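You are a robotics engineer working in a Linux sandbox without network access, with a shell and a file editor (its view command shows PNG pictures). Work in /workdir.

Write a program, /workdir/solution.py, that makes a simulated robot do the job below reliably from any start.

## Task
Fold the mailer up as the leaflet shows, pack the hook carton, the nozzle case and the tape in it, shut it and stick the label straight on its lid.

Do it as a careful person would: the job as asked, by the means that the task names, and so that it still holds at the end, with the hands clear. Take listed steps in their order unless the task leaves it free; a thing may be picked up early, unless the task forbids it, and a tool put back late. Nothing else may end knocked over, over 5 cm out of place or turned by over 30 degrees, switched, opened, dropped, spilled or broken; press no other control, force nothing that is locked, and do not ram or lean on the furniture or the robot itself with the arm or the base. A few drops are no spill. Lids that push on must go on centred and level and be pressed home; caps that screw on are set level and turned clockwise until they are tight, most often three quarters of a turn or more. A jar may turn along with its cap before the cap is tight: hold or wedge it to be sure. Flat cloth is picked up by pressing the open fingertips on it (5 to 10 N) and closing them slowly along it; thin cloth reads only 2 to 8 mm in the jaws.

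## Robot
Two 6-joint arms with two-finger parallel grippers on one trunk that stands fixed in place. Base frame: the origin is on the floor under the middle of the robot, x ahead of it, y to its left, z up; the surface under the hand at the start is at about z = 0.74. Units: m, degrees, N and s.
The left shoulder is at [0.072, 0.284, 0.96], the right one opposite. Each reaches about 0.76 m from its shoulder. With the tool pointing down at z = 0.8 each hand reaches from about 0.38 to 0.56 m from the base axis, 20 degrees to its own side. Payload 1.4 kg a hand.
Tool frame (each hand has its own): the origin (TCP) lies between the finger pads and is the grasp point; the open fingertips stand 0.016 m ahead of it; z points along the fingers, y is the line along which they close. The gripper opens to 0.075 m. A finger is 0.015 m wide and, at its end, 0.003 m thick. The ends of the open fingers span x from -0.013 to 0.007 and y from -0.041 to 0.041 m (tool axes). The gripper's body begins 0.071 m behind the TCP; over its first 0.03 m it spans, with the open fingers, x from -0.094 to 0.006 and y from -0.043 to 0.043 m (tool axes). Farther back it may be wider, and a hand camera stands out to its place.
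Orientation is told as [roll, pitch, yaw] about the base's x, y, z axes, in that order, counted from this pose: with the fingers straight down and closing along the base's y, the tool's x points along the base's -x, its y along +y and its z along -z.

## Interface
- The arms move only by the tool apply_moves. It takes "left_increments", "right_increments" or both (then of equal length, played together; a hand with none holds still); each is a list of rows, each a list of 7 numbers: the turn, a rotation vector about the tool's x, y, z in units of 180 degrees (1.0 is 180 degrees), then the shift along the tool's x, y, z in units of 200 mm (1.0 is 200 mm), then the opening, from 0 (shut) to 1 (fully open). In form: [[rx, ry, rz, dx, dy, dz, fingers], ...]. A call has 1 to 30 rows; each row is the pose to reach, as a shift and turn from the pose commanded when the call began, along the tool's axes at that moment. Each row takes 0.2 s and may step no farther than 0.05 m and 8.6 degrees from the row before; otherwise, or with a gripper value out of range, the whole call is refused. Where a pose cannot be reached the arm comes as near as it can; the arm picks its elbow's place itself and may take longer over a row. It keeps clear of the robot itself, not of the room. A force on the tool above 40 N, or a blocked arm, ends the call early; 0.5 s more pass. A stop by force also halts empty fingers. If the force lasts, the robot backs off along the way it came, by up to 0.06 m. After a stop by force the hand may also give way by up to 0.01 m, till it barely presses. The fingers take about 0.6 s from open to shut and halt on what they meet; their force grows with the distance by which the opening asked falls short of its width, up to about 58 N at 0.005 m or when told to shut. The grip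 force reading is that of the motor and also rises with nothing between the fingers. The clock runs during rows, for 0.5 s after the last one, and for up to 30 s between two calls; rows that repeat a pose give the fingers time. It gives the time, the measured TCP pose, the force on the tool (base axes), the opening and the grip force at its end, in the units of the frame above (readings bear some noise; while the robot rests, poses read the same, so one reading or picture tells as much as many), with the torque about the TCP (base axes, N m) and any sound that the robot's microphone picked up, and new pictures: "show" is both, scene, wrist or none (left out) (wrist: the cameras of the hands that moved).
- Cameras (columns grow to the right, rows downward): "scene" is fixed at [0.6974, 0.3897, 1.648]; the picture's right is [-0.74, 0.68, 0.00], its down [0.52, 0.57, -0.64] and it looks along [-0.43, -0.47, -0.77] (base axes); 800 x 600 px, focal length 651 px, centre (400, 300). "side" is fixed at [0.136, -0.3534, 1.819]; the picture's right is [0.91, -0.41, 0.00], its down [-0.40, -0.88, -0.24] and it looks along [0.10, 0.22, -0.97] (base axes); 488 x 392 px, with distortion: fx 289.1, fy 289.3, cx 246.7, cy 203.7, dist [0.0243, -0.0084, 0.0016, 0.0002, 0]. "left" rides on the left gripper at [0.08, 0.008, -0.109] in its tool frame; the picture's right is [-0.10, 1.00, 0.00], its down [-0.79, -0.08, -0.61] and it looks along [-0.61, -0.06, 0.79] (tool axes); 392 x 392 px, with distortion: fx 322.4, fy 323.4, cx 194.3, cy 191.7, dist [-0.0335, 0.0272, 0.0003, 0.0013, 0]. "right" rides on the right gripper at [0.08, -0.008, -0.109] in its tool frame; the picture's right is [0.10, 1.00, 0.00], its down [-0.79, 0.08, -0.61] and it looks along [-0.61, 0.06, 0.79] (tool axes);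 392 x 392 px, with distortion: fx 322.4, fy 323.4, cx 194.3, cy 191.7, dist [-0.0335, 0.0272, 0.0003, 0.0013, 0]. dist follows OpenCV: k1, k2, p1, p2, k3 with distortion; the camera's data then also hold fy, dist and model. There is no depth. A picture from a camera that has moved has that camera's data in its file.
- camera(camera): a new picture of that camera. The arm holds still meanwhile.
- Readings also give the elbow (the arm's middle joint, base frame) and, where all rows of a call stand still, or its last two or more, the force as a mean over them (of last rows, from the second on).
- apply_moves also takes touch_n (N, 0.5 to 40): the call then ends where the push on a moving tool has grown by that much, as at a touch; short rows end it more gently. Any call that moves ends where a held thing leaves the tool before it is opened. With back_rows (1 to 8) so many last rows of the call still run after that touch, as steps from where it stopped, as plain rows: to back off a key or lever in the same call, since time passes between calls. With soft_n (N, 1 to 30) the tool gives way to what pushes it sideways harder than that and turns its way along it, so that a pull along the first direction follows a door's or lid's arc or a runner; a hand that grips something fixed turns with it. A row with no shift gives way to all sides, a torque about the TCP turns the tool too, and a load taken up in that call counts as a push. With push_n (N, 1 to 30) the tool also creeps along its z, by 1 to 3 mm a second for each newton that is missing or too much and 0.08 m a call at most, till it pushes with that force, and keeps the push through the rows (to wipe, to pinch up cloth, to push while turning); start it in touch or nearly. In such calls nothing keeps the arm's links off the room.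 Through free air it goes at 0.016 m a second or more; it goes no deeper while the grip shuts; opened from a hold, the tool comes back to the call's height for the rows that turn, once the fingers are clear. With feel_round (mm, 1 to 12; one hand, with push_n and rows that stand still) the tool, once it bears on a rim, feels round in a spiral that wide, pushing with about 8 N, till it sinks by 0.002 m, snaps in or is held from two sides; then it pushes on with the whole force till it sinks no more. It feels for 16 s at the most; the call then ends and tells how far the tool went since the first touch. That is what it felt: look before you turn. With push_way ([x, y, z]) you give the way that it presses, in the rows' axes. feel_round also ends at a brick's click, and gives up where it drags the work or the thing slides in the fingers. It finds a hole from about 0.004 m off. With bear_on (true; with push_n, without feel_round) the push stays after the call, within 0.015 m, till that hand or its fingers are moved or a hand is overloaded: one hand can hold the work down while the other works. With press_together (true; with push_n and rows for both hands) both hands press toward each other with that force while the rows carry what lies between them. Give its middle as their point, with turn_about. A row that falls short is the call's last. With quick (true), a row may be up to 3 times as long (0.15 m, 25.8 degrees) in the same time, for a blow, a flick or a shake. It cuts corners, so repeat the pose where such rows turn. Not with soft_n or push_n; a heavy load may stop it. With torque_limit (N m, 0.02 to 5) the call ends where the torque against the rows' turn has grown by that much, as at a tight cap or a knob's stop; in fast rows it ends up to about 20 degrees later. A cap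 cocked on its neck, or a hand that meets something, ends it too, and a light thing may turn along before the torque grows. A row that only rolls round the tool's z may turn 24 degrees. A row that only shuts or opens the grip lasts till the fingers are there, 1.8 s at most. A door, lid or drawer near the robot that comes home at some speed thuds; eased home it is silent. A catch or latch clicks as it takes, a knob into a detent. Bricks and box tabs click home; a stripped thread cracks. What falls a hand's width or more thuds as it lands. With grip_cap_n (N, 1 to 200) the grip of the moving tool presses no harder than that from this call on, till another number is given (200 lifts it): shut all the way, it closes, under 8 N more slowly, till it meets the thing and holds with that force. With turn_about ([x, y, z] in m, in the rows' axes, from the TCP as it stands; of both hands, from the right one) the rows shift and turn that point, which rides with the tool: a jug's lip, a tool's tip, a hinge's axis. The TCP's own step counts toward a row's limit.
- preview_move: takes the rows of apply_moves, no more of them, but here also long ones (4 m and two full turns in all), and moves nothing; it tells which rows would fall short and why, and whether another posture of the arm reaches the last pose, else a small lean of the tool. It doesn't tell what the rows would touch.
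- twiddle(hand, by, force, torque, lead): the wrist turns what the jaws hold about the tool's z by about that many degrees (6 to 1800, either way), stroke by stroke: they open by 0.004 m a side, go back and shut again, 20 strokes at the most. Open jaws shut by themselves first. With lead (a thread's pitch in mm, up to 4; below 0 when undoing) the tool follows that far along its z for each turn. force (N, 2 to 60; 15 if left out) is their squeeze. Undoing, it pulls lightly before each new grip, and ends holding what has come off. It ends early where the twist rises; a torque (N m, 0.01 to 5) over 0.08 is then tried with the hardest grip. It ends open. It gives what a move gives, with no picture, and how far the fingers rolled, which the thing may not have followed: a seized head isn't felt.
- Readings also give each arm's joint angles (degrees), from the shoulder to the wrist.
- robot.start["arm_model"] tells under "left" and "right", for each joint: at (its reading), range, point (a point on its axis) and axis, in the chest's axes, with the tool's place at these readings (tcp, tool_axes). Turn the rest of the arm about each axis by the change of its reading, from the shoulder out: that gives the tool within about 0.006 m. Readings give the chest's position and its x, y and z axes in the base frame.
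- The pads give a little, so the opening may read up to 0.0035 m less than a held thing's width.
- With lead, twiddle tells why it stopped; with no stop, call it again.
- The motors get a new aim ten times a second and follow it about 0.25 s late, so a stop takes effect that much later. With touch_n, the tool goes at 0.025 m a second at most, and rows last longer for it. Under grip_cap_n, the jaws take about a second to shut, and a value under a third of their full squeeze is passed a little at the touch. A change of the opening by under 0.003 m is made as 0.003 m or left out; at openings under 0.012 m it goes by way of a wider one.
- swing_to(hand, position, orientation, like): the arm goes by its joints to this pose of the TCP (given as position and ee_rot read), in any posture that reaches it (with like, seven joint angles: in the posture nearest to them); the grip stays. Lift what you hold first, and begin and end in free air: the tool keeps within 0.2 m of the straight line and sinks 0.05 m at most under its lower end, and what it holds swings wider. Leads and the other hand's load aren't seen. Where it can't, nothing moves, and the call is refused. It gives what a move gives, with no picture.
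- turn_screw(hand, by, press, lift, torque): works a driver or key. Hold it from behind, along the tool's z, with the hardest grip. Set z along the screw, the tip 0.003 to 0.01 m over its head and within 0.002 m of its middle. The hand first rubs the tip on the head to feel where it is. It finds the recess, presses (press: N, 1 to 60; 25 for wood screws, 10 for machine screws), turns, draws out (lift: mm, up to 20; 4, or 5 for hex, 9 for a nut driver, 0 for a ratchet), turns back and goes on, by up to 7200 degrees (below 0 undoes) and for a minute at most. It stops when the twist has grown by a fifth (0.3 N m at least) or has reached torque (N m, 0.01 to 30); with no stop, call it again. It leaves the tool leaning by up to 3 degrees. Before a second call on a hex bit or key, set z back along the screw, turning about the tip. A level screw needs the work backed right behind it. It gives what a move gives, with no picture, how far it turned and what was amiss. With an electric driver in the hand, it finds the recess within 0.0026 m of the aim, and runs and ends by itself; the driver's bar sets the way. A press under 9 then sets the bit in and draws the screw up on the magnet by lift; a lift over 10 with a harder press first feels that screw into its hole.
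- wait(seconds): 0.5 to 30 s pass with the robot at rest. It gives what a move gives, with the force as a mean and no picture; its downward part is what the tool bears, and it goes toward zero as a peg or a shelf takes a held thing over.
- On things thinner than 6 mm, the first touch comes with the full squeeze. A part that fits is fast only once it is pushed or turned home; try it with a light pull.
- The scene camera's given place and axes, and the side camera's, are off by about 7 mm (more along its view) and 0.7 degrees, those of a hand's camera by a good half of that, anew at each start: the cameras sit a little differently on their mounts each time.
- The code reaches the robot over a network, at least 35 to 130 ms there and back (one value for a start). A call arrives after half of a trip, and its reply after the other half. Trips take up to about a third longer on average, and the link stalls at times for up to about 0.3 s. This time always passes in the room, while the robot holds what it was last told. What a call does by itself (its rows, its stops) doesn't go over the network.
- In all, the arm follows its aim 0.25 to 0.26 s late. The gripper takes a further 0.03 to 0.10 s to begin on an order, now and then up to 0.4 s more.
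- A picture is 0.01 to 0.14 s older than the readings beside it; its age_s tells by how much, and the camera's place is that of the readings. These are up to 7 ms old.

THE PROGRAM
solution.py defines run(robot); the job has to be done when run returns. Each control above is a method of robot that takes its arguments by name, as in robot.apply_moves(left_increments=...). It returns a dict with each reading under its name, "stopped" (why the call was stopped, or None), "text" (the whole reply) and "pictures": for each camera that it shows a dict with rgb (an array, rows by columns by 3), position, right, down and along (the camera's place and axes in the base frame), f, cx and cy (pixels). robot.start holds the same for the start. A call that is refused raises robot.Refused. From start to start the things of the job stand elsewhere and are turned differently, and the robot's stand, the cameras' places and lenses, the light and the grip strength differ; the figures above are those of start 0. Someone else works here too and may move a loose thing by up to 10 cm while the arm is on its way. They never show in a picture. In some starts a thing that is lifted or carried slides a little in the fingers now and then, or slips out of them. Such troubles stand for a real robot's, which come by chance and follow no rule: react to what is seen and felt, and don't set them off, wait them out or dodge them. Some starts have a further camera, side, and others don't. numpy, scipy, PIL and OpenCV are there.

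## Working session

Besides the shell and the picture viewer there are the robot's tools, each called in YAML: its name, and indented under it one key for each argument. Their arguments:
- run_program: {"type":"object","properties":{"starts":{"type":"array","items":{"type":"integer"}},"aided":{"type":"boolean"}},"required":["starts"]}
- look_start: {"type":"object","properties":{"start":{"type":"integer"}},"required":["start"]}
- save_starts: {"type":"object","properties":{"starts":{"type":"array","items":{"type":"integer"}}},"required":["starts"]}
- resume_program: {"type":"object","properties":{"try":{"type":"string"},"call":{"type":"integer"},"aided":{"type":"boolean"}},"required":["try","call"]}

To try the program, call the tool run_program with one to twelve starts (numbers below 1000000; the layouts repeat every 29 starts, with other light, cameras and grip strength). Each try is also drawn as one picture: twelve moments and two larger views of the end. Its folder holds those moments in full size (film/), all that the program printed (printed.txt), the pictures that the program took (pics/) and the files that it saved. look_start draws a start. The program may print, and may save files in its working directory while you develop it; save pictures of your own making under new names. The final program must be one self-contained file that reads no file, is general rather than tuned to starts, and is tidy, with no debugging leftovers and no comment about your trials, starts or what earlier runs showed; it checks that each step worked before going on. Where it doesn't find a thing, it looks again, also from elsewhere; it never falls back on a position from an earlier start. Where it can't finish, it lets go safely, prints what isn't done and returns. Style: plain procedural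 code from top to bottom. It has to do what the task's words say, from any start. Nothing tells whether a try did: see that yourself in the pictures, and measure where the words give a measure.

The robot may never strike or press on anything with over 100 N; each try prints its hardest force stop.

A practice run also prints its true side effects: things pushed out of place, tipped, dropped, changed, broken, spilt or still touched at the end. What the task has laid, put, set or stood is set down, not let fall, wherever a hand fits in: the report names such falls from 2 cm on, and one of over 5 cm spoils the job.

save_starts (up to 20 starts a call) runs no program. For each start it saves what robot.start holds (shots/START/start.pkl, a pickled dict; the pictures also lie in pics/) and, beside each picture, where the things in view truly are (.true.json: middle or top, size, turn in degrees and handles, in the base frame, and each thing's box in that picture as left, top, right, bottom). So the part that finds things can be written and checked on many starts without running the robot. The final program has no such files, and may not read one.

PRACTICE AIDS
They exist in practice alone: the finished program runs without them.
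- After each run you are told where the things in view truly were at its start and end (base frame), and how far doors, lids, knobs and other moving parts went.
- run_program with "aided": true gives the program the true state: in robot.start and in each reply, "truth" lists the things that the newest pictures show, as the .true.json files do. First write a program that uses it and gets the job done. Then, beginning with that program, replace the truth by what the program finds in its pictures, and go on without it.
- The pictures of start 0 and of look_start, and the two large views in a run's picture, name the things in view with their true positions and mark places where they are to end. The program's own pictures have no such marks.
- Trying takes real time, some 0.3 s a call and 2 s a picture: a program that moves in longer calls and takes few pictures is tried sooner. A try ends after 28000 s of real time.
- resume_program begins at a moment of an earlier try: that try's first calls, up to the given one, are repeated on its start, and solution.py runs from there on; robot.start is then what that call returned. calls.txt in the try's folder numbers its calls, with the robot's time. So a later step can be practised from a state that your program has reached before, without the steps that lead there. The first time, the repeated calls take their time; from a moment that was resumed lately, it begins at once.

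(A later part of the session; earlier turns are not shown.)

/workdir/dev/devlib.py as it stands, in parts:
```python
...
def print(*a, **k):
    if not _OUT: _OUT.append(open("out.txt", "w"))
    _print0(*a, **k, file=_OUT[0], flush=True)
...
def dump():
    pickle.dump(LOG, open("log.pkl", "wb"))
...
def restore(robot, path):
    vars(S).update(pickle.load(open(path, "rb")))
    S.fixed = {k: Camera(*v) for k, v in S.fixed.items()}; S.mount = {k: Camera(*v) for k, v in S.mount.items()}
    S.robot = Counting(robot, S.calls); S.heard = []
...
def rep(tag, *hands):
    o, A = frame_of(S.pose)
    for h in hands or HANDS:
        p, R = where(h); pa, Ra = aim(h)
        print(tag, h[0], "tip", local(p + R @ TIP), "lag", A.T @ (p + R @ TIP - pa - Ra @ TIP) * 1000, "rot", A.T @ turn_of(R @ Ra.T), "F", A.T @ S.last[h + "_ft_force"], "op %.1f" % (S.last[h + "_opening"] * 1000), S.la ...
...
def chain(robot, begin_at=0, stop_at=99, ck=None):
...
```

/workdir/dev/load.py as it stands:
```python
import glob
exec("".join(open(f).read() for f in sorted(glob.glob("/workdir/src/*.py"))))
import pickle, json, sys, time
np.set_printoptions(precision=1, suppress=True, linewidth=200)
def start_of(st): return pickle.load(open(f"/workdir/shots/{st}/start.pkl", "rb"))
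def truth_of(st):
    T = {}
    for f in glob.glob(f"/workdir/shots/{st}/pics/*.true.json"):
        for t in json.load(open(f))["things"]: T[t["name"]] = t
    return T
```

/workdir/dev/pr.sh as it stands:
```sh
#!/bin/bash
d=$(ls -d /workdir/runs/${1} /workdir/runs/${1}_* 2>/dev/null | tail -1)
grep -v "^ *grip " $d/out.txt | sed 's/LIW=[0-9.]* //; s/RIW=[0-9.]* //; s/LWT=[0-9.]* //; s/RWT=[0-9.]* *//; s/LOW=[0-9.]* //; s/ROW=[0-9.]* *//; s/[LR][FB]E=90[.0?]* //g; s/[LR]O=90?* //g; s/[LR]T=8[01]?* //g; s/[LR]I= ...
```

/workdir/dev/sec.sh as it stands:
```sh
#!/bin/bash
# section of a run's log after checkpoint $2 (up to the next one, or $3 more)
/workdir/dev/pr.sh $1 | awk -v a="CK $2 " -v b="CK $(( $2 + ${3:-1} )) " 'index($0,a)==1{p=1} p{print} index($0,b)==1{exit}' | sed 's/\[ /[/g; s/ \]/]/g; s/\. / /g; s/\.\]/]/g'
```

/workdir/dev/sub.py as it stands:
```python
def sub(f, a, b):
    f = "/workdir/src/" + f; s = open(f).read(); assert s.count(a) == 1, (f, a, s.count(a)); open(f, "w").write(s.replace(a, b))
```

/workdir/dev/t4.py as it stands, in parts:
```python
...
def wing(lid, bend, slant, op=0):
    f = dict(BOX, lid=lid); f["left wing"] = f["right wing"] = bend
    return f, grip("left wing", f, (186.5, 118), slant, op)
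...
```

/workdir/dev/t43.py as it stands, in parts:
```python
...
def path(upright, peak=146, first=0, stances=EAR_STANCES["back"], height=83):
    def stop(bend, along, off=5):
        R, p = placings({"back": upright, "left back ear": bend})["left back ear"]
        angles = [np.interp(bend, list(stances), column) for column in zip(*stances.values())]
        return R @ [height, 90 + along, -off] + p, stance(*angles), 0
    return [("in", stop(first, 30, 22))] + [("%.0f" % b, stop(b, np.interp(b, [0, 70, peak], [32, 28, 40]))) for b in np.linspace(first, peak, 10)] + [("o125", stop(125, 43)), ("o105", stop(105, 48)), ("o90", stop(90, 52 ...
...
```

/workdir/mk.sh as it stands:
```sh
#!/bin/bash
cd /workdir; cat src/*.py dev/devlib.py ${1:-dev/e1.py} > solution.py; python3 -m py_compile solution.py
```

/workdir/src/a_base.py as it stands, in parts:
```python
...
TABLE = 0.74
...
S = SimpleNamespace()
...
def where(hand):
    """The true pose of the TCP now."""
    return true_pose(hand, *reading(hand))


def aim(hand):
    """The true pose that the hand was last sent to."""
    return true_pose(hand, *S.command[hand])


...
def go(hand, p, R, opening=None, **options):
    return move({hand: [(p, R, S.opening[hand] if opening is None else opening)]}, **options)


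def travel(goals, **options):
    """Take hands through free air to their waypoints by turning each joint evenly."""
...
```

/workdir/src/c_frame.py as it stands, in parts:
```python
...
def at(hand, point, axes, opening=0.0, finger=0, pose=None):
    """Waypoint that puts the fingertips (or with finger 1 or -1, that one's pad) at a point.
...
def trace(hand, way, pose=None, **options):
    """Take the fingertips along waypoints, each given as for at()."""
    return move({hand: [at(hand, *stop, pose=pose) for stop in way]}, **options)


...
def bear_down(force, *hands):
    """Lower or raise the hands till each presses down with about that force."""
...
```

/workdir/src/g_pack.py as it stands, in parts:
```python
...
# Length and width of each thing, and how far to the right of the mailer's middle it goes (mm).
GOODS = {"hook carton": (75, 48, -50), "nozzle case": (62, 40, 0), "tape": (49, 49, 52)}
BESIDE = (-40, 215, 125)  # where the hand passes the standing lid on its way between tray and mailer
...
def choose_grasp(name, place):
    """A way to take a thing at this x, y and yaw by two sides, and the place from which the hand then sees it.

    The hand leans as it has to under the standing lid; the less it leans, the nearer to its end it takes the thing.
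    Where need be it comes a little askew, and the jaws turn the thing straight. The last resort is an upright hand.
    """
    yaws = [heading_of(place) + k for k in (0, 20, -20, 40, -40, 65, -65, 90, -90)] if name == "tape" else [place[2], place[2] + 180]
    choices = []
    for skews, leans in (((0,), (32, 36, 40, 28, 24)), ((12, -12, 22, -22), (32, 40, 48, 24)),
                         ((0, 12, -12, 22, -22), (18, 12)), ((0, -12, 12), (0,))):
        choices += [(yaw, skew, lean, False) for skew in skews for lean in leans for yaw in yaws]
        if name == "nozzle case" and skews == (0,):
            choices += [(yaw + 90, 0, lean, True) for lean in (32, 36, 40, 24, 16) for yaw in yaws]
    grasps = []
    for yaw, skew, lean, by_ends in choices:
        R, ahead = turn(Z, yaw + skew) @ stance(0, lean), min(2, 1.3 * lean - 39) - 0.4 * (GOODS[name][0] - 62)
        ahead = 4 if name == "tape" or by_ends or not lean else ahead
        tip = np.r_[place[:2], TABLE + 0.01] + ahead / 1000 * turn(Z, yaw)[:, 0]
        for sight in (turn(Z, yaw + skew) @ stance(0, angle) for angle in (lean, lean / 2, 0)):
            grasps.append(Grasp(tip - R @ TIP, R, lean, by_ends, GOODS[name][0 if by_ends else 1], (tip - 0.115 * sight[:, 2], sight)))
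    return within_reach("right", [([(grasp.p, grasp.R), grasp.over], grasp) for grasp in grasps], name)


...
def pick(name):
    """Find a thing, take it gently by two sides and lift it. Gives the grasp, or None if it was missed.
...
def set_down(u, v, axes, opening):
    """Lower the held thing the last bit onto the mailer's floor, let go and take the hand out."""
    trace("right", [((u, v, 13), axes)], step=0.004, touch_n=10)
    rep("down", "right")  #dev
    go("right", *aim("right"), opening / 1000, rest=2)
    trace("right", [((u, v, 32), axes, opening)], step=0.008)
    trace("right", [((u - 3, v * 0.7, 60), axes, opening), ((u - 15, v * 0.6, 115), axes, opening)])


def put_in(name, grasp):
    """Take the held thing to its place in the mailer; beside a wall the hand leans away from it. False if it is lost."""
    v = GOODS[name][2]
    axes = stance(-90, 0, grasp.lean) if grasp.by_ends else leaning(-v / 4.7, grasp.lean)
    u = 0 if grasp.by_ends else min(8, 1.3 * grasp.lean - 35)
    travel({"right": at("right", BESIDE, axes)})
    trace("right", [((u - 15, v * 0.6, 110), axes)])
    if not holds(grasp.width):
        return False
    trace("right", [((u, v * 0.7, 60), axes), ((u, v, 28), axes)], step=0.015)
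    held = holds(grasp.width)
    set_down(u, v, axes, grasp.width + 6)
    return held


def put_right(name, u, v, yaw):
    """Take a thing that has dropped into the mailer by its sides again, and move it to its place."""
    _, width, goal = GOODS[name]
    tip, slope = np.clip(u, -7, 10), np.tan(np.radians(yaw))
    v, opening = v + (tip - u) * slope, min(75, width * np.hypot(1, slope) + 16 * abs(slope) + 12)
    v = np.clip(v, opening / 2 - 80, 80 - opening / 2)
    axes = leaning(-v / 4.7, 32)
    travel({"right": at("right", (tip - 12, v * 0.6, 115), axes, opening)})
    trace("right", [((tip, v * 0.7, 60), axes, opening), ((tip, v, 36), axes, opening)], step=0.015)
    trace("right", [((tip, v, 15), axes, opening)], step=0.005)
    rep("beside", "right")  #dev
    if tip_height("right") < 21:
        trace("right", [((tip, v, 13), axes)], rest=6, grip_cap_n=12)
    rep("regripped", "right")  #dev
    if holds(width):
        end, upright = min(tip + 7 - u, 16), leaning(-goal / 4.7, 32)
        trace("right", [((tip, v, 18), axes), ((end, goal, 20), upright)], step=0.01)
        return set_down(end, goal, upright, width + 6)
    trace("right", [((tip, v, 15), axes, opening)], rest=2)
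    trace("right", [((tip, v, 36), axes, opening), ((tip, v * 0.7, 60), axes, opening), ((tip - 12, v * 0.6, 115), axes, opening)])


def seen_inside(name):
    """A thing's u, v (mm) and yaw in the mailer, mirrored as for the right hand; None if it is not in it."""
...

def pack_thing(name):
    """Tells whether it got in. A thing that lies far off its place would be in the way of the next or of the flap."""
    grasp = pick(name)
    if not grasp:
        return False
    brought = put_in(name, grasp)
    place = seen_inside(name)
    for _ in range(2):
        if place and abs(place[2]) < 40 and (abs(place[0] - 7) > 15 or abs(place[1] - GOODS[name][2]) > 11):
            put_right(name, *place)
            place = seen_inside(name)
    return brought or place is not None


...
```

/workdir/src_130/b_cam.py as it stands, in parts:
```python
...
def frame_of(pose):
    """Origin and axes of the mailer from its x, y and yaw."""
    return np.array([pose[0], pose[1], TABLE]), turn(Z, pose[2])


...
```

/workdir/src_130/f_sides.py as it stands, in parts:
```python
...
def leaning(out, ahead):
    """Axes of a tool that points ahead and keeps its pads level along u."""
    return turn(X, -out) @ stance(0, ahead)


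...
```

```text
truly, at the start (base frame, m): mailer middle [0.327, -0.063, 0.741], turned -77.0 degrees; hook carton middle [0.44, -0.4, 0.752], turned -91.0 degrees; mailer inside top [0.331, -0.062, 0.743], turned -77.0 degrees; nozzle case middle [0.36, -0.393, 0.752], turned -101.0 degrees; tape middle [0.281, -0.386, 0.752], turned 85.0 degrees; label middle [0.33, 0.31, 0.815], turned -101.0 degrees; mailer left outer wall middle [0.298, 0.06, 0.741], turned to -0.0 degrees (shut 90.0, open 0.0); mailer left front ear middle [0.218, 0.028, 0.741], turned to -0.0 degrees (shut 90.0, open 0.0); mailer left wall top middle [0.289, 0.095, 0.741], turned to 0.0 degrees (shut 90.0, open 0.0); mailer front wall middle [0.243, -0.083, 0.741], turned to 0.0 degrees (shut 90.0, open 0.0); mailer left inner wall middle [0.281, 0.129, 0.741], turned to 0.0 degrees (shut 90.0, open 0.0); mailer left back ear middle [0.383, 0.068, 0.741], turned to 0.0 degrees (shut 90.0, open 0.0); mailer back wall middle [0.411, -0.043, 0.741], turned to -0.0 degrees (shut 90.0, open 0.0); mailer right front ear middle [0.271, -0.193, 0.741], turned to -0.0 degrees (shut 90.0, open 0.0); mailer right inner wall middle [0.373, -0.255, 0.741], turned to 0.0 degrees (shut 90.0, open 0.0); mailer right wall top middle [0.365, -0.22, 0.741], turned to 0.0 degrees (shut 90.0, open 0.0)
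truly, at the end (base frame, m): label middle [0.413, -0.09, 0.806], turned -106.0 degrees; label feeder middle [0.368, 0.303, 0.777], turned -101.0 degrees; order tray middle [0.36, -0.393, 0.746], turned -95.0 degrees; mailer right wall top middle [0.395, -0.158, 0.807], turned to 81.9 degrees (shut 90.0, open 0.0); mailer right outer wall middle [0.394, -0.162, 0.774], turned to 89.6 degrees (shut 90.0, open 0.0); mailer right inner wall middle [0.396, -0.155, 0.776], turned to 97.4 degrees (shut 90.0, open 0.0); mailer right lid wing middle [0.398, -0.151, 0.78], turned to 89.1 degrees (shut 90.0, open 0.0); mailer lid middle [0.42, -0.072, 0.804], turned to 91.5 degrees (shut 90.0, open 0.0); mailer front wall middle [0.367, -0.057, 0.774], turned to 89.3 degrees (shut 90.0, open 0.0); mailer back wall middle [0.471, -0.086, 0.774], turned to 91.1 degrees (shut 90.0, open 0.0); mailer left wall top middle [0.444, 0.015, 0.807], turned to 80.2 degrees (shut 90.0, open 0.0); mailer left outer wall middle [0.445, 0.018, 0.774], turned to 89.7 degrees (shut 90.0, open 0.0)
truly, parts that move: mailer left outer wall turns from 90 (shut) to 0 (open) degrees: -0 at the start, -0 to 92.5 on the way, 89.7 at the end; mailer left front ear turns from 90 (shut) to 0 (open) degrees: -0 at the start, -0 to 148.2 on the way, 89.5 at the end; mailer left wall top turns from 90 (shut) to 0 (open) degrees: 0 at the start, 0 to 98.9 on the way, 80.2 at the end; mailer front wall turns from 90 (shut) to 0 (open) degrees: 0 at the start, -0.4 to 114.5 on the way, 89.3 at the end; mailer left inner wall turns from 90 (shut) to 0 (open) degrees: 0 at the start, 0 to 111.3 on the way, 99.1 at the end; mailer left back ear turns from 90 (shut) to 0 (open) degrees: 0 at the start, -1.1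 to 137.1 on the way, 89.5 at the end; mailer back wall turns from 90 (shut) to 0 (open) degrees: -0 at the start, -0 to 140.3 on the way, 91.1 at the end; mailer right front ear turns from 90 (shut) to 0 (open) degrees: -0 at the start, -0 to 134.1 on the way, 89.5 at the end
1 173; 2 285; 3 371; 4 446; 5 554; 6 602; 7 643;

start 170: the program ran to its end; ended at 852 s after 628 calls; force stops 0; side effects: none; picture: runs/135_start170/film.png
truly, at the start (base frame, m): mailer middle [0.3, -0.016, 0.741], turned -96.0 degrees; hook carton middle [0.365, -0.471, 0.752], turned -153.0 degrees; mailer inside top [0.304, -0.016, 0.743], turned -96.0 degrees; nozzle case middle [0.334, -0.398, 0.752], turned -163.0 degrees; tape middle [0.302, -0.324, 0.752], turned 23.0 degrees; label middle [0.37, 0.38, 0.815], turned -97.0 degrees; mailer front wall middle [0.214, -0.006, 0.741], turned to 0.0 degrees (shut 90.0, open 0.0); mailer left front ear middle [0.228, 0.107, 0.741], turned to -0.0 degrees (shut 90.0, open 0.0); mailer left outer wall middle [0.314, 0.11, 0.741], turned to -0.0 degrees (shut 90.0, open 0.0); mailer back wall middle [0.386, -0.025, 0.741], turned to -0.0 degrees (shut 90.0, open 0.0); mailer right front ear middle [0.202, -0.119, 0.741], turned to -0.0 degrees (shut 90.0, open 0.0); mailer right outer wall middle [0.286, -0.141, 0.741], turned to -0.0 degrees (shut 90.0, open 0.0); mailer left wall top middle [0.318, 0.145, 0.741], turned to 0.0 degrees (shut 90.0, open 0.0); mailer left back ear middle [0.397, 0.088, 0.741], turned to 0.0 degrees (shut 90.0, open 0.0); mailer right back ear middle [0.372, -0.138, 0.741], turned to 0.0 degrees (shut 90.0, open 0.0); mailer right wall top middle [0.282, -0.176, 0.741],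 turned to 0.0 degrees (shut 90.0, open 0.0)
truly, at the end (base frame, m): label middle [0.422, -0.043, 0.806], turned -105.0 degrees; order tray middle [0.334, -0.398, 0.746], turned -157.0 degrees; label feeder middle [0.408, 0.377, 0.777], turned -97.0 degrees; mailer right wall top middle [0.402, -0.113, 0.807], turned to 82.1 degrees (shut 90.0, open 0.0); mailer right outer wall middle [0.401, -0.116, 0.774], turned to 89.6 degrees (shut 90.0, open 0.0); mailer right inner wall middle [0.403, -0.109, 0.775], turned to 97.2 degrees (shut 90.0, open 0.0); mailer lid middle [0.426, -0.026, 0.804], turned to 91.4 degrees (shut 90.0, open 0.0); mailer left wall top middle [0.45, 0.061, 0.807], turned to 82.6 degrees (shut 90.0, open 0.0); mailer front wall middle [0.373, -0.012, 0.774], turned to 89.3 degrees (shut 90.0, open 0.0); mailer left outer wall middle [0.451, 0.064, 0.774], turned to 89.6 degrees (shut 90.0, open 0.0)
truly, parts that move: mailer front wall turns from 90 (shut) to 0 (open) degrees: 0 at the start, 0 to 114.6 on the way, 89.3 at the end; mailer left front ear turns from 90 (shut) to 0 (open) degrees: -0 at the start, -0.6 to 139.6 on the way, 89.5 at the end; mailer left outer wall turns from 90 (shut) to 0 (open) degrees: -0 at the start, -0 to 91.6 on the way, 89.6 at the end; mailer back wall turns from 90 (shut) to 0 (open) degrees: -0 at the start, -0 to 140.9 on the way, 91.1 at the end; mailer right front ear turns from 90 (shut) to 0 (open) degrees: -0 at the start, -0 to 141.7 on the way, 89.5 at the end; mailer right outer wall turns from 90 (shut) to 0 (open) degrees: -0 at the start, -1.3 to 92.5 on the way, 89.6 at the end; mailer left wall top turns from 90 (shut) to 0 (open) degrees: 0 at the start, 0 to 98.9 on the way, 82.6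 at the end; mailer left back ear turns from 90 (shut) to 0 (open) degrees: 0 at the start, -1.1 to 133.9 on the way, 89.5 at the end
1 172; 2 285; 3 368; 4 437; 5 545; 6 592; 7 628;

start 173: the program ran to its end; ended at 891 s after 612 calls; force stops 0; side effects: none; picture: runs/135_start173/film.png
truly, at the start (base frame, m): mailer middle [0.33, 0.002, 0.741], turned -86.0 degrees; hook carton middle [0.574, -0.285, 0.752], turned -83.0 degrees; mailer inside top [0.334, 0.002, 0.743], turned -86.0 degrees; nozzle case middle [0.494, -0.289, 0.752], turned -93.0 degrees; tape middle [0.414, -0.293, 0.752], turned 93.0 degrees; label middle [0.349, 0.374, 0.815], turned -88.0 degrees; mailer left outer wall middle [0.321, 0.127, 0.741], turned to -0.0 degrees (shut 90.0, open 0.0); mailer left wall top middle [0.319, 0.163, 0.741], turned to 0.0 degrees (shut 90.0, open 0.0); mailer left front ear middle [0.237, 0.109, 0.741], turned to -0.0 degrees (shut 90.0, open 0.0); mailer left back ear middle [0.407, 0.121, 0.741], turned to 0.0 degrees (shut 90.0, open 0.0); mailer left inner wall middle [0.316, 0.198, 0.741], turned to 0.0 degrees (shut 90.0, open 0.0); mailer right inner wall middle [0.343, -0.195, 0.741], turned to 0.0 degrees (shut 90.0, open 0.0); mailer right wall top middle [0.341, -0.16, 0.741], turned to 0.0 degrees (shut 90.0, open 0.0); mailer front wall middle [0.244, -0.004, 0.741], turned to 0.0 degrees (shut 90.0, open 0.0); mailer back wall middle [0.416, 0.007, 0.741], turned to -0.0 degrees (shut 90.0, open 0.0); mailer right outer wall middle [0.338, -0.124, 0.741], turned to -0.0 degrees (shut 90.0, open 0.0)
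truly, at the end (base frame, m): mailer middle [0.434, -0.023, 0.741], turned -105.0 degrees; hook carton middle [0.458, 0.023, 0.751], turned -15.0 degrees; mailer inside top [0.438, -0.024, 0.743], turned -105.0 degrees; nozzle case middle [0.44, -0.019, 0.751], turned -15.0 degrees; tape middle [0.429, -0.075, 0.751], turned 75.0 degrees; label middle [0.428, -0.042, 0.806], turned -105.0 degrees; label feeder middle [0.388, 0.376, 0.777], turned -89.0 degrees; order tray middle [0.494, -0.289, 0.746], turned -87.0 degrees; mailer right wall top middle [0.41, -0.11, 0.807], turned to 82.6 degrees (shut 90.0, open 0.0); mailer right outer wall middle [0.409, -0.113, 0.774], turned to 89.6 degrees (shut 90.0, open 0.0); mailer right front ear middle [0.381, -0.102, 0.773], turned to 89.5 degrees (shut 90.0, open 0.0); mailer right inner wall middle [0.411, -0.106, 0.775], turned to 96.7 degrees (shut 90.0, open 0.0); mailer right lid wing middle [0.414, -0.103, 0.78], turned to 89.1 degrees (shut 90.0, open 0.0); mailer right back ear middle [0.439, -0.118, 0.772], turned to 89.5 degrees (shut 90.0, open 0.0); mailer left front ear middle [0.429, 0.072, 0.773], turned to 89.5 degrees (shut 90.0, open 0.0); mailer left wall top middle [0.458, 0.064, 0.807], turned to 80.3 degrees (shut 90.0, open 0.0)
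truly, parts that move: mailer left outer wall turns from 90 (shut) to 0 (open) degrees: -0 at the start, -0 to 91.8 on the way, 89.7 at the end; mailer left wall top turns from 90 (shut) to 0 (open) degrees: 0 at the start, 0 to 99.2 on the way, 80.3 at the end; mailer left front ear turns from 90 (shut) to 0 (open) degrees: -0 at the start, -0 to 142.7 on the way, 89.5 at the end; mailer left back ear turns from 90 (shut) to 0 (open) degrees: 0 at the start, 0 to 137.4 on the way, 89.5 at the end; mailer left inner wall turns from 90 (shut) to 0 (open) degrees: 0 at the start, 0 to 109.1 on the way, 98.9 at the end; mailer right inner wall turns from 90 (shut) to 0 (open) degrees: 0 at the start, -0.1 to 102.8 on the way, 96.7 at the end; mailer right wall top turns from 90 (shut) to 0 (open) degrees: 0 at the start, 0 to 99.1 on the way, 82.6 at the end; mailer front wall turns from 90 (shut) to 0 (open) degrees: 0 at the start, -0.4 to 113.1 on the way, 89.3 at the end
1 170; 2 274; 3 350; 4 427; 5 525; 6 572; 7 612;
```

```bash
cd /workdir && dev/sec.sh 135_start155 4 2 | cut -c1-130; for s in 158 159; do echo == $s; dev/pr.sh 135_start$s | grep -B4 -A4 "STOP" | sed 's/\[ /[/g; s/ \]/]/g'; done; grep -h "ear floor" runs/135*/out.txt | awk '{printf "%s ", $3}'
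```

```text
CK 4 call 511 t 661.4 wall 1522
crease_lid:1 c516 t664 (389 -32 5) moved -0 -1 -0 err [0.7 -1.5 -0.4] tilt 0.2 sh 0.97 
lean l tip [-24.5 95.3 42.1] lag [37.2 -19.6 29.9] rot [-4.5 -9.8 1.7] F [0.5 -0.2 20.5] op 8.7 
crease_lid:5 c530 t680 (445 -29 -0) moved -5 1 -0 err [1.3 -0.7 0] tilt 0.4 sh 0.93 
peak BW=85.0 FW=89.4 LFE=89.5 L=-40.1 RLW=-14.2 TF=133.2
 l tip [-19.4 94.5 42.4] lag [38.2 -19.3 30.2] rot [-4.4 -10.1 1.8] F [-1.7 0.6 19] op 8.7 
 r tip [105.4 -48 141.3] lag [-2.2 2 11.7] rot [0.6 -2.2 1] F [-2.1 -0.7 5.7] op 2.1 
crease_lid:8 c544 t704 (444 -29 -0) moved -1 0 0 err [0.5 -0.6 0] tilt 0.3 sh 0.96 lid=-6/-8 flap=77/77
lean l tip [-16.1 91.4 44.1] lag [31.1 -15.5 23.9] rot [-3.7 -8 1.8] F [0.6 -1.4 16.1] op 8.7 
fold_wing:3 c554 t713 (406 3 0) moved 1 -2 0 err [0.3 -0.5 -0] tilt 0.2 sh 0.97 
fold_wing:7 c566 t733 (408 4 1) moved 2 1 1 err [-0 -0.7 -0.3] tilt 0.2 sh 0.98 RW=52/50
squeezed FW=89.5 LFE=89.5 L=-8.7 RLW=155.3 
 r tip [57.9 -60.1 115] lag [0.7 -2.1 -0.4] rot [-0.6 0.1 -0.2] F [-2 -2.5 1.9] op 11.3 
fold_wing:10 c577 t749 (409 5 1) moved 1 1 0 err [-0.1 -0.6 -0.3] tilt 0.1 sh 0.96 RW=85/84
lean r tip [-24.3 -87.3 42.6] lag [39.3 10 26.5] rot [2.3 -9.8 -0.4] F [-1.9 -1.3 14.8] op 8.7 
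fold_wing:3 c595 t770 (398 -144 0) moved -7 1 0 err [0.7 -0.9 -0.2] tilt 0.4 sh 0.97 
fold_wing:7 c607 t789 (399 -144 0) moved 0 0 -0 err [0.2 -0.8 0] tilt 0.5 sh 0.97 LW=50/50
squeezed FW=89.6 LLW=153.7 L=-7.8 RFE=89.8 RLW=84.1 
 l tip [58 60.4 115.2] lag [0.5 2.4 -0.2] rot [0.5 0.3 0.6] F [-0.4 2.7 0.2] op 11.4 
fold_wing:10 c618 t804 (401 -146 -1) moved 2 -2 -1 err [0.5 -1.2 0.1] tilt 0.5 sh 0.97 LW=83/83
CK 5 call 618 t 804.3 wall 2025
close:6 c632 t819 (424 -81 -17) moved 4 0 0 err [1.1 -1.3 -0.1] tilt 0.5 sh 1.00 flap=79/77
1 90 BW=90.1 FW=89.6 LLW=82.6 RLW=84.1 TF=98.5
 r tip [36.1 2.5 172.1] lag [0.7 2.5 2.2] rot [0.8 -0.5 0.1] F [1.4 0.3 2.4] op 50.6 
5 102 BW=90.4 FW=89.6 LLW=82.6 L=3.4 RLW=84.1 TF=109.6
 r tip [28.5 2.3 158.4] lag [0.5 2.3 1.6] rot [0.8 -0.3 -0.1] F [-3.9 -3.2 1.3] op 47.6 
8 115 BW=90.4 FW=89.6 LLW=82.6 L=7.0 RLW=84.1 TF=120.5
 r tip [22.3 3 148.2] lag [-1.6 3 1.4] rot [0.6 0.2 0] F [-4.1 -3.2 1] op 40.7 
14 118 BW=90.5 FW=89.6 LLW=82.6 L=13.4 RLW=84.1 TF=125.0
 r tip [14.7 2.4 147.6] lag [-1 2.4 0.2] rot [0.2 0.3 0] F [2.8 2.9 0.6] op 40.9 
27 118 BW=91.2 FW=89.6 LLW=84.3 L=23.6 RLW=84.1 TF=127.8
 r tip [-0.3 2.3 138.6] lag [1.4 2.3 1.5] rot [0.9 -0.3 -0.1] F [3.2 3.9 0.8] op 40.9 
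40 118 BW=91.2 FW=89.6 LLW=87.4 L=35.1 RLW=87.5 TF=127.1
 r tip [-13.4 2 126.8] lag [2.4 2 5.1] rot [0.7 -1 -0.4] F [0.4 2.5 2.9] op 40.9 
52 118 BW=91.2 FW=89.6 LLW=88.1 L=46.4 RLW=88.2 TF=123.8
 r tip [-20 2.5 108.9] lag [3.4 2.5 5.5] rot [0.7 -1 -0.3] F [-1.4 0.5 4.5] op 40.9 
63 118 BW=91.2 FW=89.6 LLW=88.5 L=59.1 RLW=88.5 TF=123.8
 r tip [-23.3 2 94.6] lag [3.6 2 5.7] rot [0.5 -1.4 -0.3] F [-1.4 -2.2 3] op 35.6 
72 BW=91.2 FW=89.6 LLW=88.7 L=69.6 RLW=88.7 TF=104.2
 r tip [-41.9 3.6 90.8] lag [6.1 3.6 4] rot [0.4 -1.9 0.1] F [-1.1 -2.4 2.7] op 44.7 
home BW=89.9 FW=89.6 LLW=88.9 L=81.4 RLW=88.9 TF=96.8
 r tip [-43.2 2.7 78] lag [9.7 2.7 8.4] rot [0.2 -2.7 -0.4] F [-3.9 -2.3 14.6] op 44.6 
close:9 c668 t852 (425 -82 -17) moved 1 -1 -0 err [0.6 -0.6 0.1] tilt 0.3 sh 0.98 lid=81/81 flap=94/97
FAILED the lid does not go home
== 158
squeezed r tip [-4. -89.4 26.9] lag [4. 0.6 2.9] rot [-0.1 -0.9 -0.3] F [1.9 0.2 3.2] op 8.6 
SOUND heard: click, click
lean r tip [0.6 -89. 18.7] lag [40. 9.6 24.6] rot [2.3 -9.5 -0.8] F [2.1 -0. 13.2] op 8.6 
lock_sides:9 c429 t533 (391 -147 -0) moved -3 1 -0 err [-0.4 1. -0.1] tilt 0.2 sh 0.97 LFE=87 LBE=89 LO=28
STOP stopped in row 16 (left hand): the force on the tool passed its limit 
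SHORT stopped in row 16 (left hand): the force on the tool passed its limit at 47 N (the readings are from after the stop); the commanded po
astride l tip [-7.5 75.8 55.1] lag [2.5 -1.2 -2.9] rot [0.5 -0.7 0.3] F [3.3 -5.9 0.4] op 67.0 
squeezed l tip [-4.5 87.4 23.] lag [3.5 -2.6 -1.] rot [-0.1 -0.7 0.3] F [2.3 -3.3 0.8] op 8.5 
SOUND heard: click, click
--
search hook carton 0.85
close look 0.78 [2. -4. 0.]
 spot error [2.1 -2.] -1
gripped 32 False r tip [156.7 -411.5 7.9] lag [2.7 -1.3 -2.1] rot [-0.9 -0.3 0.] F [2.5 0.3 6.3] op 47.0 
STOP stopped in row 4 (right hand): the force on the tool changed by as muc
SHORT stopped in row 4 (right hand): the force on the tool changed by as much as was asked; the commanded pose now lies on the row's line, a
down r tip [0.7 49.7 14.1] lag [-0. -0. 0.] rot [0. 0. 0.] F [-0.3 0.4 2.6] op 47.0 stopped in row 4 (right hand): the force on the tool ch
seen_inside:2 c477 t606 (393 -13 -2) moved -0 1 -1 err [-1. -0.4 -0.1] tilt 0.4 sh 0.97 
packed hook carton 0.82 [4.2 52.2]
== 159
lean l tip [7.1 90.9 6.8] lag [32. -16.6 20.2] rot [-3.8 -7.9 0.7] F [0.4 -0.5 17.4] op 2.3 
lock_sides:5 c316 t417 (400 11 -1) moved 1 0 -0 err [-0.8 0.2 0.4] tilt 0.3 sh 0.95 front=89/88 RO=33
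astride r tip [-9.2 -74.6 60.1] lag [0.8 2.4 2.1] rot [0.5 -0.4 -0.1] F [2.9 3.6 -0.2] op 67.2 
squeezed r tip [-6.1 -84.2 26.3] lag [1.9 5.8 2.3] rot [1.5 -0.3 -0.2] F [-0.1 -2. 4.4] op 17.7 
STOP stopped in row 2 (left hand): the force on the tool passed its limit a
SHORT stopped in row 2 (left hand): the force on the tool passed its limit at 40 N (the readings are from after the stop); the commanded pos
squeezed r tip [-3. -88.3 27.8] lag [0. 0. 0.] rot [0. 0. 0.] F [1.6 0.7 -0.4] op 8.5 stopped in row 2 (left hand): the force on the tool 
SOUND heard: click, click
lean r tip [2.4 -90.7 17.9] lag [28.1 15.6 20.6] rot [3.2 -7.4 -0.9] F [3.3 0.1 13.9] op 8.7 
-3.6 -1.5 -6.0 -1.4 -5.8 -3.3 -4.6 -5.8 -7.4 -7.4 -6.5 -3.4 -9.4 -11.0 -6.0 -3.6 -6.0 -6.5 -5.7 -1.4 -2.9 5.7 -6.6 -6.8 
```

```bash
cd /workdir && dev/sec.sh 135_start155 3 | cut -c1-150; grep -h "changed by as much" runs/135*/out.txt | grep -a SHORT | head -1 | cut -c1-400; for s in runs/135_start*; do echo $s $(grep -a "items" $s/out.txt | tail -1) $(grep -ac "changed by as much as was asked; the commanded pose now lies on the row's line.*\[\]" $s/out.txt); done
```

```text
CK 3 call 418 t 525.2 wall 1315
search hook carton 0.84
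close look 0.90 [2 1 0]
 spot error [-0 0.3] 2
gripped 32 False r tip [143.1 -422 11.1] lag [1.2 -1 1.1] rot [-0 -0.2 0.3] F [4.4 -1.1 1.1] op 47.3 
down r tip [5.8 48.4 15] lag [-0.8 -1.6 2] rot [0 0.3 0.3] F [0.1 -0.5 2.8] op 47.2 
seen_inside:2 c440 t556 (390 -19 1) moved 0 -0 -0 err [1 -0.7 -0.2] tilt 0.4 sh 0.98 
packed hook carton 0.89 [8.9 49.8]
 items hook 9 44 11 y-2 t0
search nozzle case 0.80
close look 0.89 [7 -1 0]
 spot error [5.3 -3] 2
gripped 32 True r tip [223.7 -460.3 11.6] lag [1.2 -1.3 1.6] rot [-0.4 -0.1 0.1] F [-3.3 1.2 2] op 61.9 
STOP stopped in row 7 (right hand): the held thing left the tool; the comma
SOUND heard: thud
seen_inside:2 c459 t583 (390 -19 1) moved -0 0 0 err [0.8 -0.4 -0.2] tilt 0.4 sh 0.98 
packed nozzle case 0.89 [-14.1 -5.7]
 items hook 9 44 11 y-2 t0 nozz -12 -9 11 y1 t0
beside r tip [-7.1 -6.5 15] lag [-0.1 -0.6 0] rot [-0.2 -0.2 0.2] F [-1.4 0.5 2.3] op 54.0 
regripped r tip [-7.1 -5.3 13.5] lag [-0.1 0.5 0.5] rot [-0 -0 0.1] F [-0.8 -0.2 2.2] op 39.7 
down r tip [13.6 0.2 14] lag [-0.5 0.2 1] rot [-0.4 -0.2 -0.2] F [-1.7 1 2.2] op 39.7 
seen_inside:2 c473 t603 (392 -18 1) moved 3 1 -0 err [0.5 -0.2 -0.2] tilt 0.5 sh 0.97 
packed nozzle case 0.89 [4 -0.1]
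 items hook 9 49 11 y-4 t0 nozz 5 -3 11 y1 t0
search tape 0.75
close look 0.83 [9 -5 0]
 spot error [7.6 -5.3] -64
gripped 48 False r tip [296.8 -498.4 14.2] lag [3.3 -0.9 4.2] rot [-0.4 -0.9 0.2] F [-4.2 1.5 1.8] op 46.9 
down r tip [13.6 -50 19.2] lag [5.6 2 6.2] rot [0.5 -1.7 -0.5] F [-0.8 -0.1 5.2] op 46.9 
seen_inside:2 c496 t638 (389 -26 4) moved -3 -8 3 err [0.6 -0.4 -0.1] tilt 0.6 sh 0.98 
packed tape 0.53 [1.2 -40.2]
 items hook 12 54 11 y-1 t0 nozz 11 10 11 y-1 t0 tape 2 -45 11 y67 t0
beside r tip [1.4 -40.3 16.2] lag [0.2 -0.1 1.2] rot [-0.2 -0.2 0] F [-0.1 -0.5 -0.1] op 59.8 
regripped r tip [1.3 -38.9 13.7] lag [0.1 1.3 0.7] rot [0.1 -0.2 0.2] F [-0.5 -1.3 2] op 49.3 
down r tip [7.5 -50.6 14] lag [0.5 1.4 1] rot [0.3 0 0] F [-2.9 -0.8 5.4] op 49.3 
seen_inside:2 c510 t657 (389 -31 5) moved -1 -4 1 err [1 -0.5 -0.3] tilt 0.4 sh 0.98 
packed tape 0.61 [7.8 -44.9]
 items hook 12 57 11 y-2 t0 nozz 12 13 11 y-2 t0 tape 7 -51 11 y67 t0
CK 4 call 511 t 661.4 wall 1522
SHORT stopped in row 4 (right hand): the force on the tool changed by as much as was asked; the commanded pose now lies on the row's line, as far along as the tool got []
runs/135_start155 items hook 12 57 11 y-2 t0 nozz 12 13 11 y-2 t0 tape 7 -51 11 y67 t0 0
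runs/135_start156 items hook 10 51 11 y-0 t0 nozz 7 6 11 y-1 t0 tape 7 -51 11 y-33 t0 0
runs/135_start158 items hook 5 51 11 y-1 t0 nozz 5 7 11 y-1 t0 tape 4 -50 11 y-58 t0 1
runs/135_start159 items hook 8 54 11 y-3 t0 nozz 5 9 11 y-4 t0 tape 5 -50 11 y18 t0 0
runs/135_start160 items hook 8 51 11 y-1 t0 nozz 2 8 11 y-1 t0 tape 4 -51 11 y-75 t0 0
runs/135_start161 items hook 14 55 11 y-3 t0 nozz 13 7 11 y-1 t0 tape 8 -51 11 y14 t0 0
runs/135_start162 items hook 14 51 11 y-1 t0 nozz 13 3 11 y-2 t0 tape 11 -53 11 y44 t0 0
runs/135_start163 items hook 12 54 11 y-2 t0 nozz 5 6 11 y-2 t0 tape 5 -52 11 y-87 t0 0
runs/135_start164 items hook 12 50 11 y1 t0 nozz 6 6 11 y1 t0 tape 8 -52 11 y-58 t0 0
runs/135_start165 items hook 11 51 11 y-4 t0 nozz 8 7 11 y-3 t0 tape 2 -52 11 y-35 t0 0
runs/135_start170 items hook 10 48 11 y3 t0 nozz 6 -2 11 y-0 t0 tape -5 -49 11 y73 t0 2
runs/135_start173 items hook 10 49 11 y0 t0 nozz 4 6 11 y0 t0 tape 8 -52 11 y-89 t0 1
```

```bash
cd /workdir && head -20 dev/t43.py | cut -c1-260; cat > dev/e7.py <<'E'
def drag(name, u, v, du, dv, force):
    axes = leaning(-v / 4.7, 32)
    travel({"right": at("right", (u - 12, v * 0.6, 115), axes, 20)})
    trace("right", [((u, v * 0.7, 60), axes, 20), ((u, v, 32), axes, 20)], step=0.015)
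    trace("right", [((u, v, 23), axes, 20)], step=0.005)
    bear_down(force, "right"); rep("pressed", "right")
    p, R = aim("right"); o, A = frame_of(S.pose)
    go("right", p + A @ [du / 1000, -dv / 1000, 0], R, step=0.003); rep("dragged", "right")
    go("right", where("right")[0] + Z * 0.004, R, step=0.005)
    trace("right", [((u + du, v + dv, 36), axes, 20), ((u, v * 0.7, 60), axes, 20), ((u - 12, v * 0.6, 115), axes, 20)])
def run(robot):
    try:
        restore(robot, "/workdir/runs/130_start129/ck_3.pkl")
        name = "hook carton"
        put_in(name, pick(name)); u, v, yaw = seen_inside(name)
        drag(name, u + 3, v + 6, 0, 12, 6); u, v, yaw = seen_inside(name)
        drag(name, u + 3, v + 6, 0, -12, 9); u, v, yaw = seen_inside(name)
    except Failed as e: print("FAILED", e)
    finally: dump()
E
./mk.sh dev/e7.py
```

```text
exec(open("/workdir/dev/load.py").read())
from scipy.spatial import cKDTree
def hull_points(opening=0):
    half = opening / 2; pts = []
    for z in np.arange(-71, 16.1, 3):
        x0 = np.interp(z, [-71, -45, -16, 16], [-64, -60, -34, -6]); w = np.interp(z, [-71, -45, -16, 16], [24, 22, 11, 3])
        for s in (1, -1):
            pts += [(x, s * (half + w * k), z) for x in np.linspace(x0, 7, 10) for k in (0, 1)]
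    pts += [(x, y, z) for x in np.linspace(-94, 6, 26) for y in np.linspace(-43, 43, 20) for z in (-71, -86, -101)]
    pts += [(-44 + 30 * np.cos(a), 30 * np.sin(a), z) for a in np.arange(0, 6.28, 0.3) for z in np.arange(-200, -100, 8)]
    return np.array(pts, float)
G = hull_points()
out = np.float32(SIDE_PANELS["wing"][2])
W = np.array([(u, v, 1.5) for u in range(118, 220, 2) for v in range(82, 140, 2) if cv2.pointPolygonTest(out, (u, v), False) >= 0], float)
def clearance(stop, back, wing=0, G=G):
    point, axes, _ = stop; R, p = placings({"back": back, "left wing": wing})["left wing"]
    g = (G - [0, 0, 16]) @ axes.T + point; w = W @ R.T + p
    d, i = cKDTree(w).query(g); k = d.argmin()
    return d[k], ((g[k] - p) @ R)[2] - 1.5, G[k], W[i[k]][:2]
def path(upright, peak=146, first=0, stances=EAR_STANCES["back"], height=83):
```

resume_program:
  try: "130_start129"
  call: 442
  aided: true

```text
start 129: the program ran to its end; ended at 637 s after 46 calls; force stops 0; side effects: none; picture: runs/136_start129/film.png
truly, at the start (base frame, m): mailer middle [0.357, -0.136, 0.741], turned -105.0 degrees; hook carton middle [0.55, -0.423, 0.752], turned -78.0 degrees; mailer inside top [0.361, -0.137, 0.743], turned -105.0 degrees; nozzle case middle [0.47, -0.435, 0.752], turned -88.0 degrees; tape middle [0.391, -0.446, 0.752], turned 98.0 degrees; label middle [0.415, 0.241, 0.815], turned -89.0 degrees; mailer right inner wall middle [0.307, -0.327, 0.741], turned to 0.0 degrees (shut 90.0, open 0.0); mailer right wall top middle [0.316, -0.293, 0.741], turned to 0.0 degrees (shut 90.0, open 0.0); mailer left front ear middle [0.304, -0.004, 0.741], turned to -0.0 degrees (shut 90.0, open 0.0); mailer right outer wall middle [0.325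, -0.258, 0.741], turned to -0.0 degrees (shut 90.0, open 0.0); mailer front wall middle [0.274, -0.114, 0.741], turned to 0.0 degrees (shut 90.0, open 0.0); mailer right front ear middle [0.246, -0.224, 0.741], turned to -0.0 degrees (shut 90.0, open 0.0); mailer left outer wall middle [0.39, -0.014, 0.741], turned to -0.0 degrees (shut 90.0, open 0.0); mailer right back ear middle [0.41, -0.268, 0.741], turned to 0.0 degrees (shut 90.0, open 0.0); mailer left wall top middle [0.399, 0.02, 0.741], turned to 0.0 degrees (shut 90.0, open 0.0); mailer left inner wall middle [0.408, 0.054, 0.741], turned to 0.0 degrees (shut 90.0, open 0.0)
truly, at the end (base frame, m): mailer middle [0.413, -0.005, 0.741], turned -90.0 degrees; hook carton middle [0.422, 0.043, 0.751], turned 0.0 degrees; mailer inside top [0.417, -0.005, 0.743], turned -90.0 degrees; nozzle case middle [0.47, -0.435, 0.752], turned -88.0 degrees; tape middle [0.391, -0.446, 0.752], turned 98.0 degrees; label middle [0.415, 0.241, 0.815], turned -89.0 degrees; mailer right wall top middle [0.413, -0.095, 0.807], turned to 81.9 degrees (shut 90.0, open 0.0); mailer lid middle [0.469, -0.005, 0.859], turned to -1.1 degrees (shut 90.0, open 0.0); mailer tuck flap middle [0.472, -0.005, 0.94], turned to 0.0 degrees (shut 90.0, open 0.0); mailer right lid wing middle [0.475, -0.11, 0.859], turned to -14.4 degrees (shut 90.0, open 0.0); mailer right front ear middle [0.382, -0.095, 0.773], turned to 89.5 degrees (shut 90.0, open 0.0); mailer right inner wall middle [0.413, -0.091, 0.776], turned to 97.4 degrees (shut 90.0, open 0.0); mailer right outer wall middle [0.413, -0.099, 0.774], turned to 89.6 degrees (shut 90.0, open 0.0); mailer front wall middle [0.358, -0.005, 0.774], turned to 89.3 degrees (shut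 90.0, open 0.0); mailer right back ear middle [0.443, -0.095, 0.773], turned to 89.5 degrees (shut 90.0, open 0.0); mailer back wall middle [0.467, -0.005, 0.774], turned to 89.3 degrees (shut 90.0, open 0.0)
truly, parts that move: mailer right inner wall turns from 90 (shut) to 0 (open) degrees: 0 at the start, 0 to 97.4 on the way, 97.4 at the end; mailer right wall top turns from 90 (shut) to 0 (open) degrees: 0 at the start, 0 to 81.9 on the way, 81.9 at the end; mailer left front ear turns from 90 (shut) to 0 (open) degrees: -0 at the start, -0 to 89.5 on the way, 89.5 at the end; mailer right outer wall turns from 90 (shut) to 0 (open) degrees: -0 at the start, -0 to 89.6 on the way, 89.6 at the end; mailer front wall turns from 90 (shut) to 0 (open) degrees: 0 at the start, 0 to 89.3 on the way, 89.3 at the end; mailer right front ear turns from 90 (shut) to 0 (open) degrees: -0 at the start, -0 to 89.5 on the way, 89.5 at the end; mailer left outer wall turns from 90 (shut) to 0 (open) degrees: -0 at the start, -0 to 89.6 on the way, 89.6 at the end; mailer right back ear turns from 90 (shut) to 0 (open) degrees: 0 at the start, 0 to 89.5 on the way, 89.5 at the end
```

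```bash
cd /workdir && dev/pr.sh 136_start129 | sed 's/\[ /[/g; s/ \]/]/g'
```

```text
search hook carton 0.81
close look 0.88 [5. -6. 0.]
 spot error [1.4 -4.6] -2
gripped 32 False r tip [147.4 -412.5 9.3] lag [2.4 0.3 -0.7] rot [-0.2 -0.5 0.] F [-0.7 -1. 2.3] op 47.2 
down r tip [6.5 48.9 14.1] lag [-0.1 -1.1 1.1] rot [-0.3 0. 0.] F [-1.9 -1.3 8.5] op 47.2 
seen_inside:2 c464 t604 (399 -12 -1) moved 1 3 -1 err [2. 1.1 -0.5] tilt 0.9 sh 0.93 
packed hook carton 0.87 [9.1 50.2]
 items hook 9 47 11 y0 t0
pressed r tip [12.9 42.4 27.2] lag [0.8 -1.8 2.5] rot [-0.2 -0. 0.2] F [-3.5 -4.1 7.5] op 21.1 
dragged r tip [13.8 41. 27.7] lag [1.7 8.8 3.] rot [1.7 -0.1 0.3] F [-1.8 1.7 5.1] op 20.7 
seen_inside:2 c477 t621 (402 -12 -1) moved 3 0 0 err [2.1 1.1 -0.3] tilt 0.8 sh 0.92 
packed hook carton 0.84 [9.4 50.1]
 items hook 9 47 11 y0 t0
pressed r tip [13.1 43.8 27.] lag [0.7 -0.4 4.] rot [-0. -0.2 -0.1] F [-5.1 -4.8 8.5] op 21.5 
dragged r tip [15. 52.2 27.] lag [2.6 -4. 4.] rot [-1. -1.2 -0.2] F [-1. -2. 8.9] op 21.5 
seen_inside:2 c488 t637 (407 -8 -1) moved 5 5 -0 err [1.8 0.7 -0.3] tilt 0.9 sh 0.92 
packed hook carton 0.86 [9.3 50.1]
 items hook 9 48 11 y0 t0
```

```bash
cd /workdir && python3 - <<'E'
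import sys; sys.path.insert(0,'dev')
from sub import sub
sub('g_pack.py', '''    """Lower the held thing the last bit onto the mailer's floor, let go and take the hand out."""
    trace("right", [((u, v, 13), axes)], step=0.004, touch_n=10)
    rep("down", "right")  #dev
    go("right", *aim("right"), opening / 1000, rest=2)
''', '''    """Lower the held thing the last bit, let go and take the hand out.

    The fingertips stay level with the neighbours' tops; lower down they would shove those under the lid's wing.
    """
    trace("right", [((u, v, 18), axes)], step=0.005)
    rep("down", "right")  #dev
    trace("right", [((u, v, 18), axes, opening)], rest=2)
''')
sub('g_pack.py', "tip = np.r_[place[:2], TABLE + 0.01]", "tip = np.r_[place[:2], TABLE + 0.011]")
sub('g_pack.py', "set_down(u, v, axes, grasp.width + 6)", "set_down(u, v, axes, grasp.width + 4)")
sub('g_pack.py', "return set_down(end, goal, upright, width + 6)", "return set_down(end, goal, upright, width + 5)")
sub('g_pack.py', '''        if place and abs(place[2]) < 40 and (abs(place[0] - 7) > 15 or abs(place[1] - GOODS[name][2]) > 11):
            put_right(name, *place)
            place = seen_inside(name)
''', '''        if place and in_the_way(name, *place):
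            put_right(name, *place)
            place = seen_inside(name)
''')
sub('g_pack.py', '''def pack_thing(name):
    """Tells whether it got in. A thing that lies far off its place would be in the way of the next or of the flap."""
''', '''def in_the_way(name, u, v, yaw):
    """Whether a thing would hinder the flap, a wing or the next thing, and lies so that it can be taken again."""
    length, _, goal = GOODS[name]
    return abs(yaw) < 40 and (u - length / 2 < -45 or abs(v) > 57 or name != "tape" and abs(v - goal) > 11)


def pack_thing(name):
    """Tells whether it got in."""
''')
sub('g_pack.py', '''[((tip, v, 18), axes), ((end, goal, 20), upright)]''', '''[((tip, v, 20), axes), ((end, goal, 24), upright)]''')
sub('g_pack.py', '"hook carton": (75, 48, -50)', '"hook carton": (75, 48, -49)')
E
cat > dev/e7.py <<'E'
def run(robot):
    chain(robot, 3, 4, "/workdir/runs/130_start129/ck_3.pkl")
E
./mk.sh dev/e7.py
```

```text
(no output)
```

resume_program:
  try: "130_start129"
  call: 442
  aided: true

```text
start 129: the program ran to its end; ended at 675 s after 69 calls; force stops 0; side effects: none; picture: runs/137_start129/film.png
truly, at the start (base frame, m): mailer middle [0.357, -0.136, 0.741], turned -105.0 degrees; hook carton middle [0.55, -0.423, 0.752], turned -78.0 degrees; mailer inside top [0.361, -0.137, 0.743], turned -105.0 degrees; nozzle case middle [0.47, -0.435, 0.752], turned -88.0 degrees; tape middle [0.391, -0.446, 0.752], turned 98.0 degrees; label middle [0.415, 0.241, 0.815], turned -89.0 degrees; mailer right inner wall middle [0.307, -0.327, 0.741], turned to 0.0 degrees (shut 90.0, open 0.0); mailer right wall top middle [0.316, -0.293, 0.741], turned to 0.0 degrees (shut 90.0, open 0.0); mailer left front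 ear middle [0.304, -0.004, 0.741], turned to -0.0 degrees (shut 90.0, open 0.0); mailer right outer wall middle [0.325, -0.258, 0.741], turned to -0.0 degrees (shut 90.0, open 0.0); mailer front wall middle [0.274, -0.114, 0.741], turned to 0.0 degrees (shut 90.0, open 0.0); mailer right front ear middle [0.246, -0.224, 0.741], turned to -0.0 degrees (shut 90.0, open 0.0); mailer left outer wall middle [0.39, -0.014, 0.741], turned to -0.0 degrees (shut 90.0, open 0.0); mailer right back ear middle [0.41, -0.268, 0.741], turned to 0.0 degrees (shut 90.0, open 0.0); mailer left wall top middle [0.399, 0.02, 0.741], turned to 0.0 degrees (shut 90.0, open 0.0); mailer left inner wall middle [0.408, 0.054, 0.741], turned to 0.0 degrees (shut 90.0, open 0.0)
truly, at the end (base frame, m): mailer middle [0.404, -0.013, 0.741], turned -89.0 degrees; hook carton middle [0.413, 0.035, 0.751], turned 1.0 degrees; mailer inside top [0.408, -0.013, 0.743], turned -89.0 degrees; nozzle case middle [0.408, -0.01, 0.751], turned -1.0 degrees; tape middle [0.406, -0.065, 0.751], turned 124.0 degrees; label middle [0.415, 0.241, 0.815], turned -89.0 degrees; order tray middle [0.47, -0.435, 0.746], turned -82.0 degrees; label feeder middle [0.452, 0.242, 0.777], turned -89.0 degrees; mailer right lid wing middle [0.468, -0.117, 0.859], turned to -14.5 degrees (shut 90.0, open 0.0); mailer right wall top middle [0.405, -0.103, 0.807], turned to 81.9 degrees (shut 90.0, open 0.0); mailer right outer wall middle [0.405, -0.106, 0.774], turned to 89.6 degrees (shut 90.0, open 0.0); mailer left lid wing middle [0.458, 0.094, 0.859], turned to 0.0 degrees (shut 90.0, open 0.0); mailer right inner wall middle [0.405, -0.099, 0.776], turned to 97.4 degrees (shut 90.0, open 0.0); mailer left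 wall top middle [0.402, 0.078, 0.807], turned to 81.3 degrees (shut 90.0, open 0.0); mailer right back ear middle [0.436, -0.102, 0.773], turned to 89.5 degrees (shut 90.0, open 0.0); mailer left outer wall middle [0.402, 0.081, 0.774], turned to 89.6 degrees (shut 90.0, open 0.0)
truly, parts that move: mailer right inner wall turns from 90 (shut) to 0 (open) degrees: 0 at the start, 0 to 97.4 on the way, 97.4 at the end; mailer right wall top turns from 90 (shut) to 0 (open) degrees: 0 at the start, 0 to 81.9 on the way, 81.9 at the end; mailer left front ear turns from 90 (shut) to 0 (open) degrees: -0 at the start, -0 to -0 on the way, -0 at the end; mailer right outer wall turns from 90 (shut) to 0 (open) degrees: -0 at the start, -0 to 89.6 on the way, 89.6 at the end; mailer front wall turns from 90 (shut) to 0 (open) degrees: 0 at the start, 0 to 89.2 on the way, 89.2 at the end; mailer right front ear turns from 90 (shut) to 0 (open) degrees: -0 at the start, -0 to 89.5 on the way, 89.5 at the end; mailer left outer wall turns from 90 (shut) to 0 (open) degrees: -0 at the start, -0 to 89.6 on the way, 89.6 at the end; mailer right back ear turns from 90 (shut) to 0 (open) degrees: 0 at the start, 0 to 89.5 on the way, 89.5 at the end
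4 511;
```

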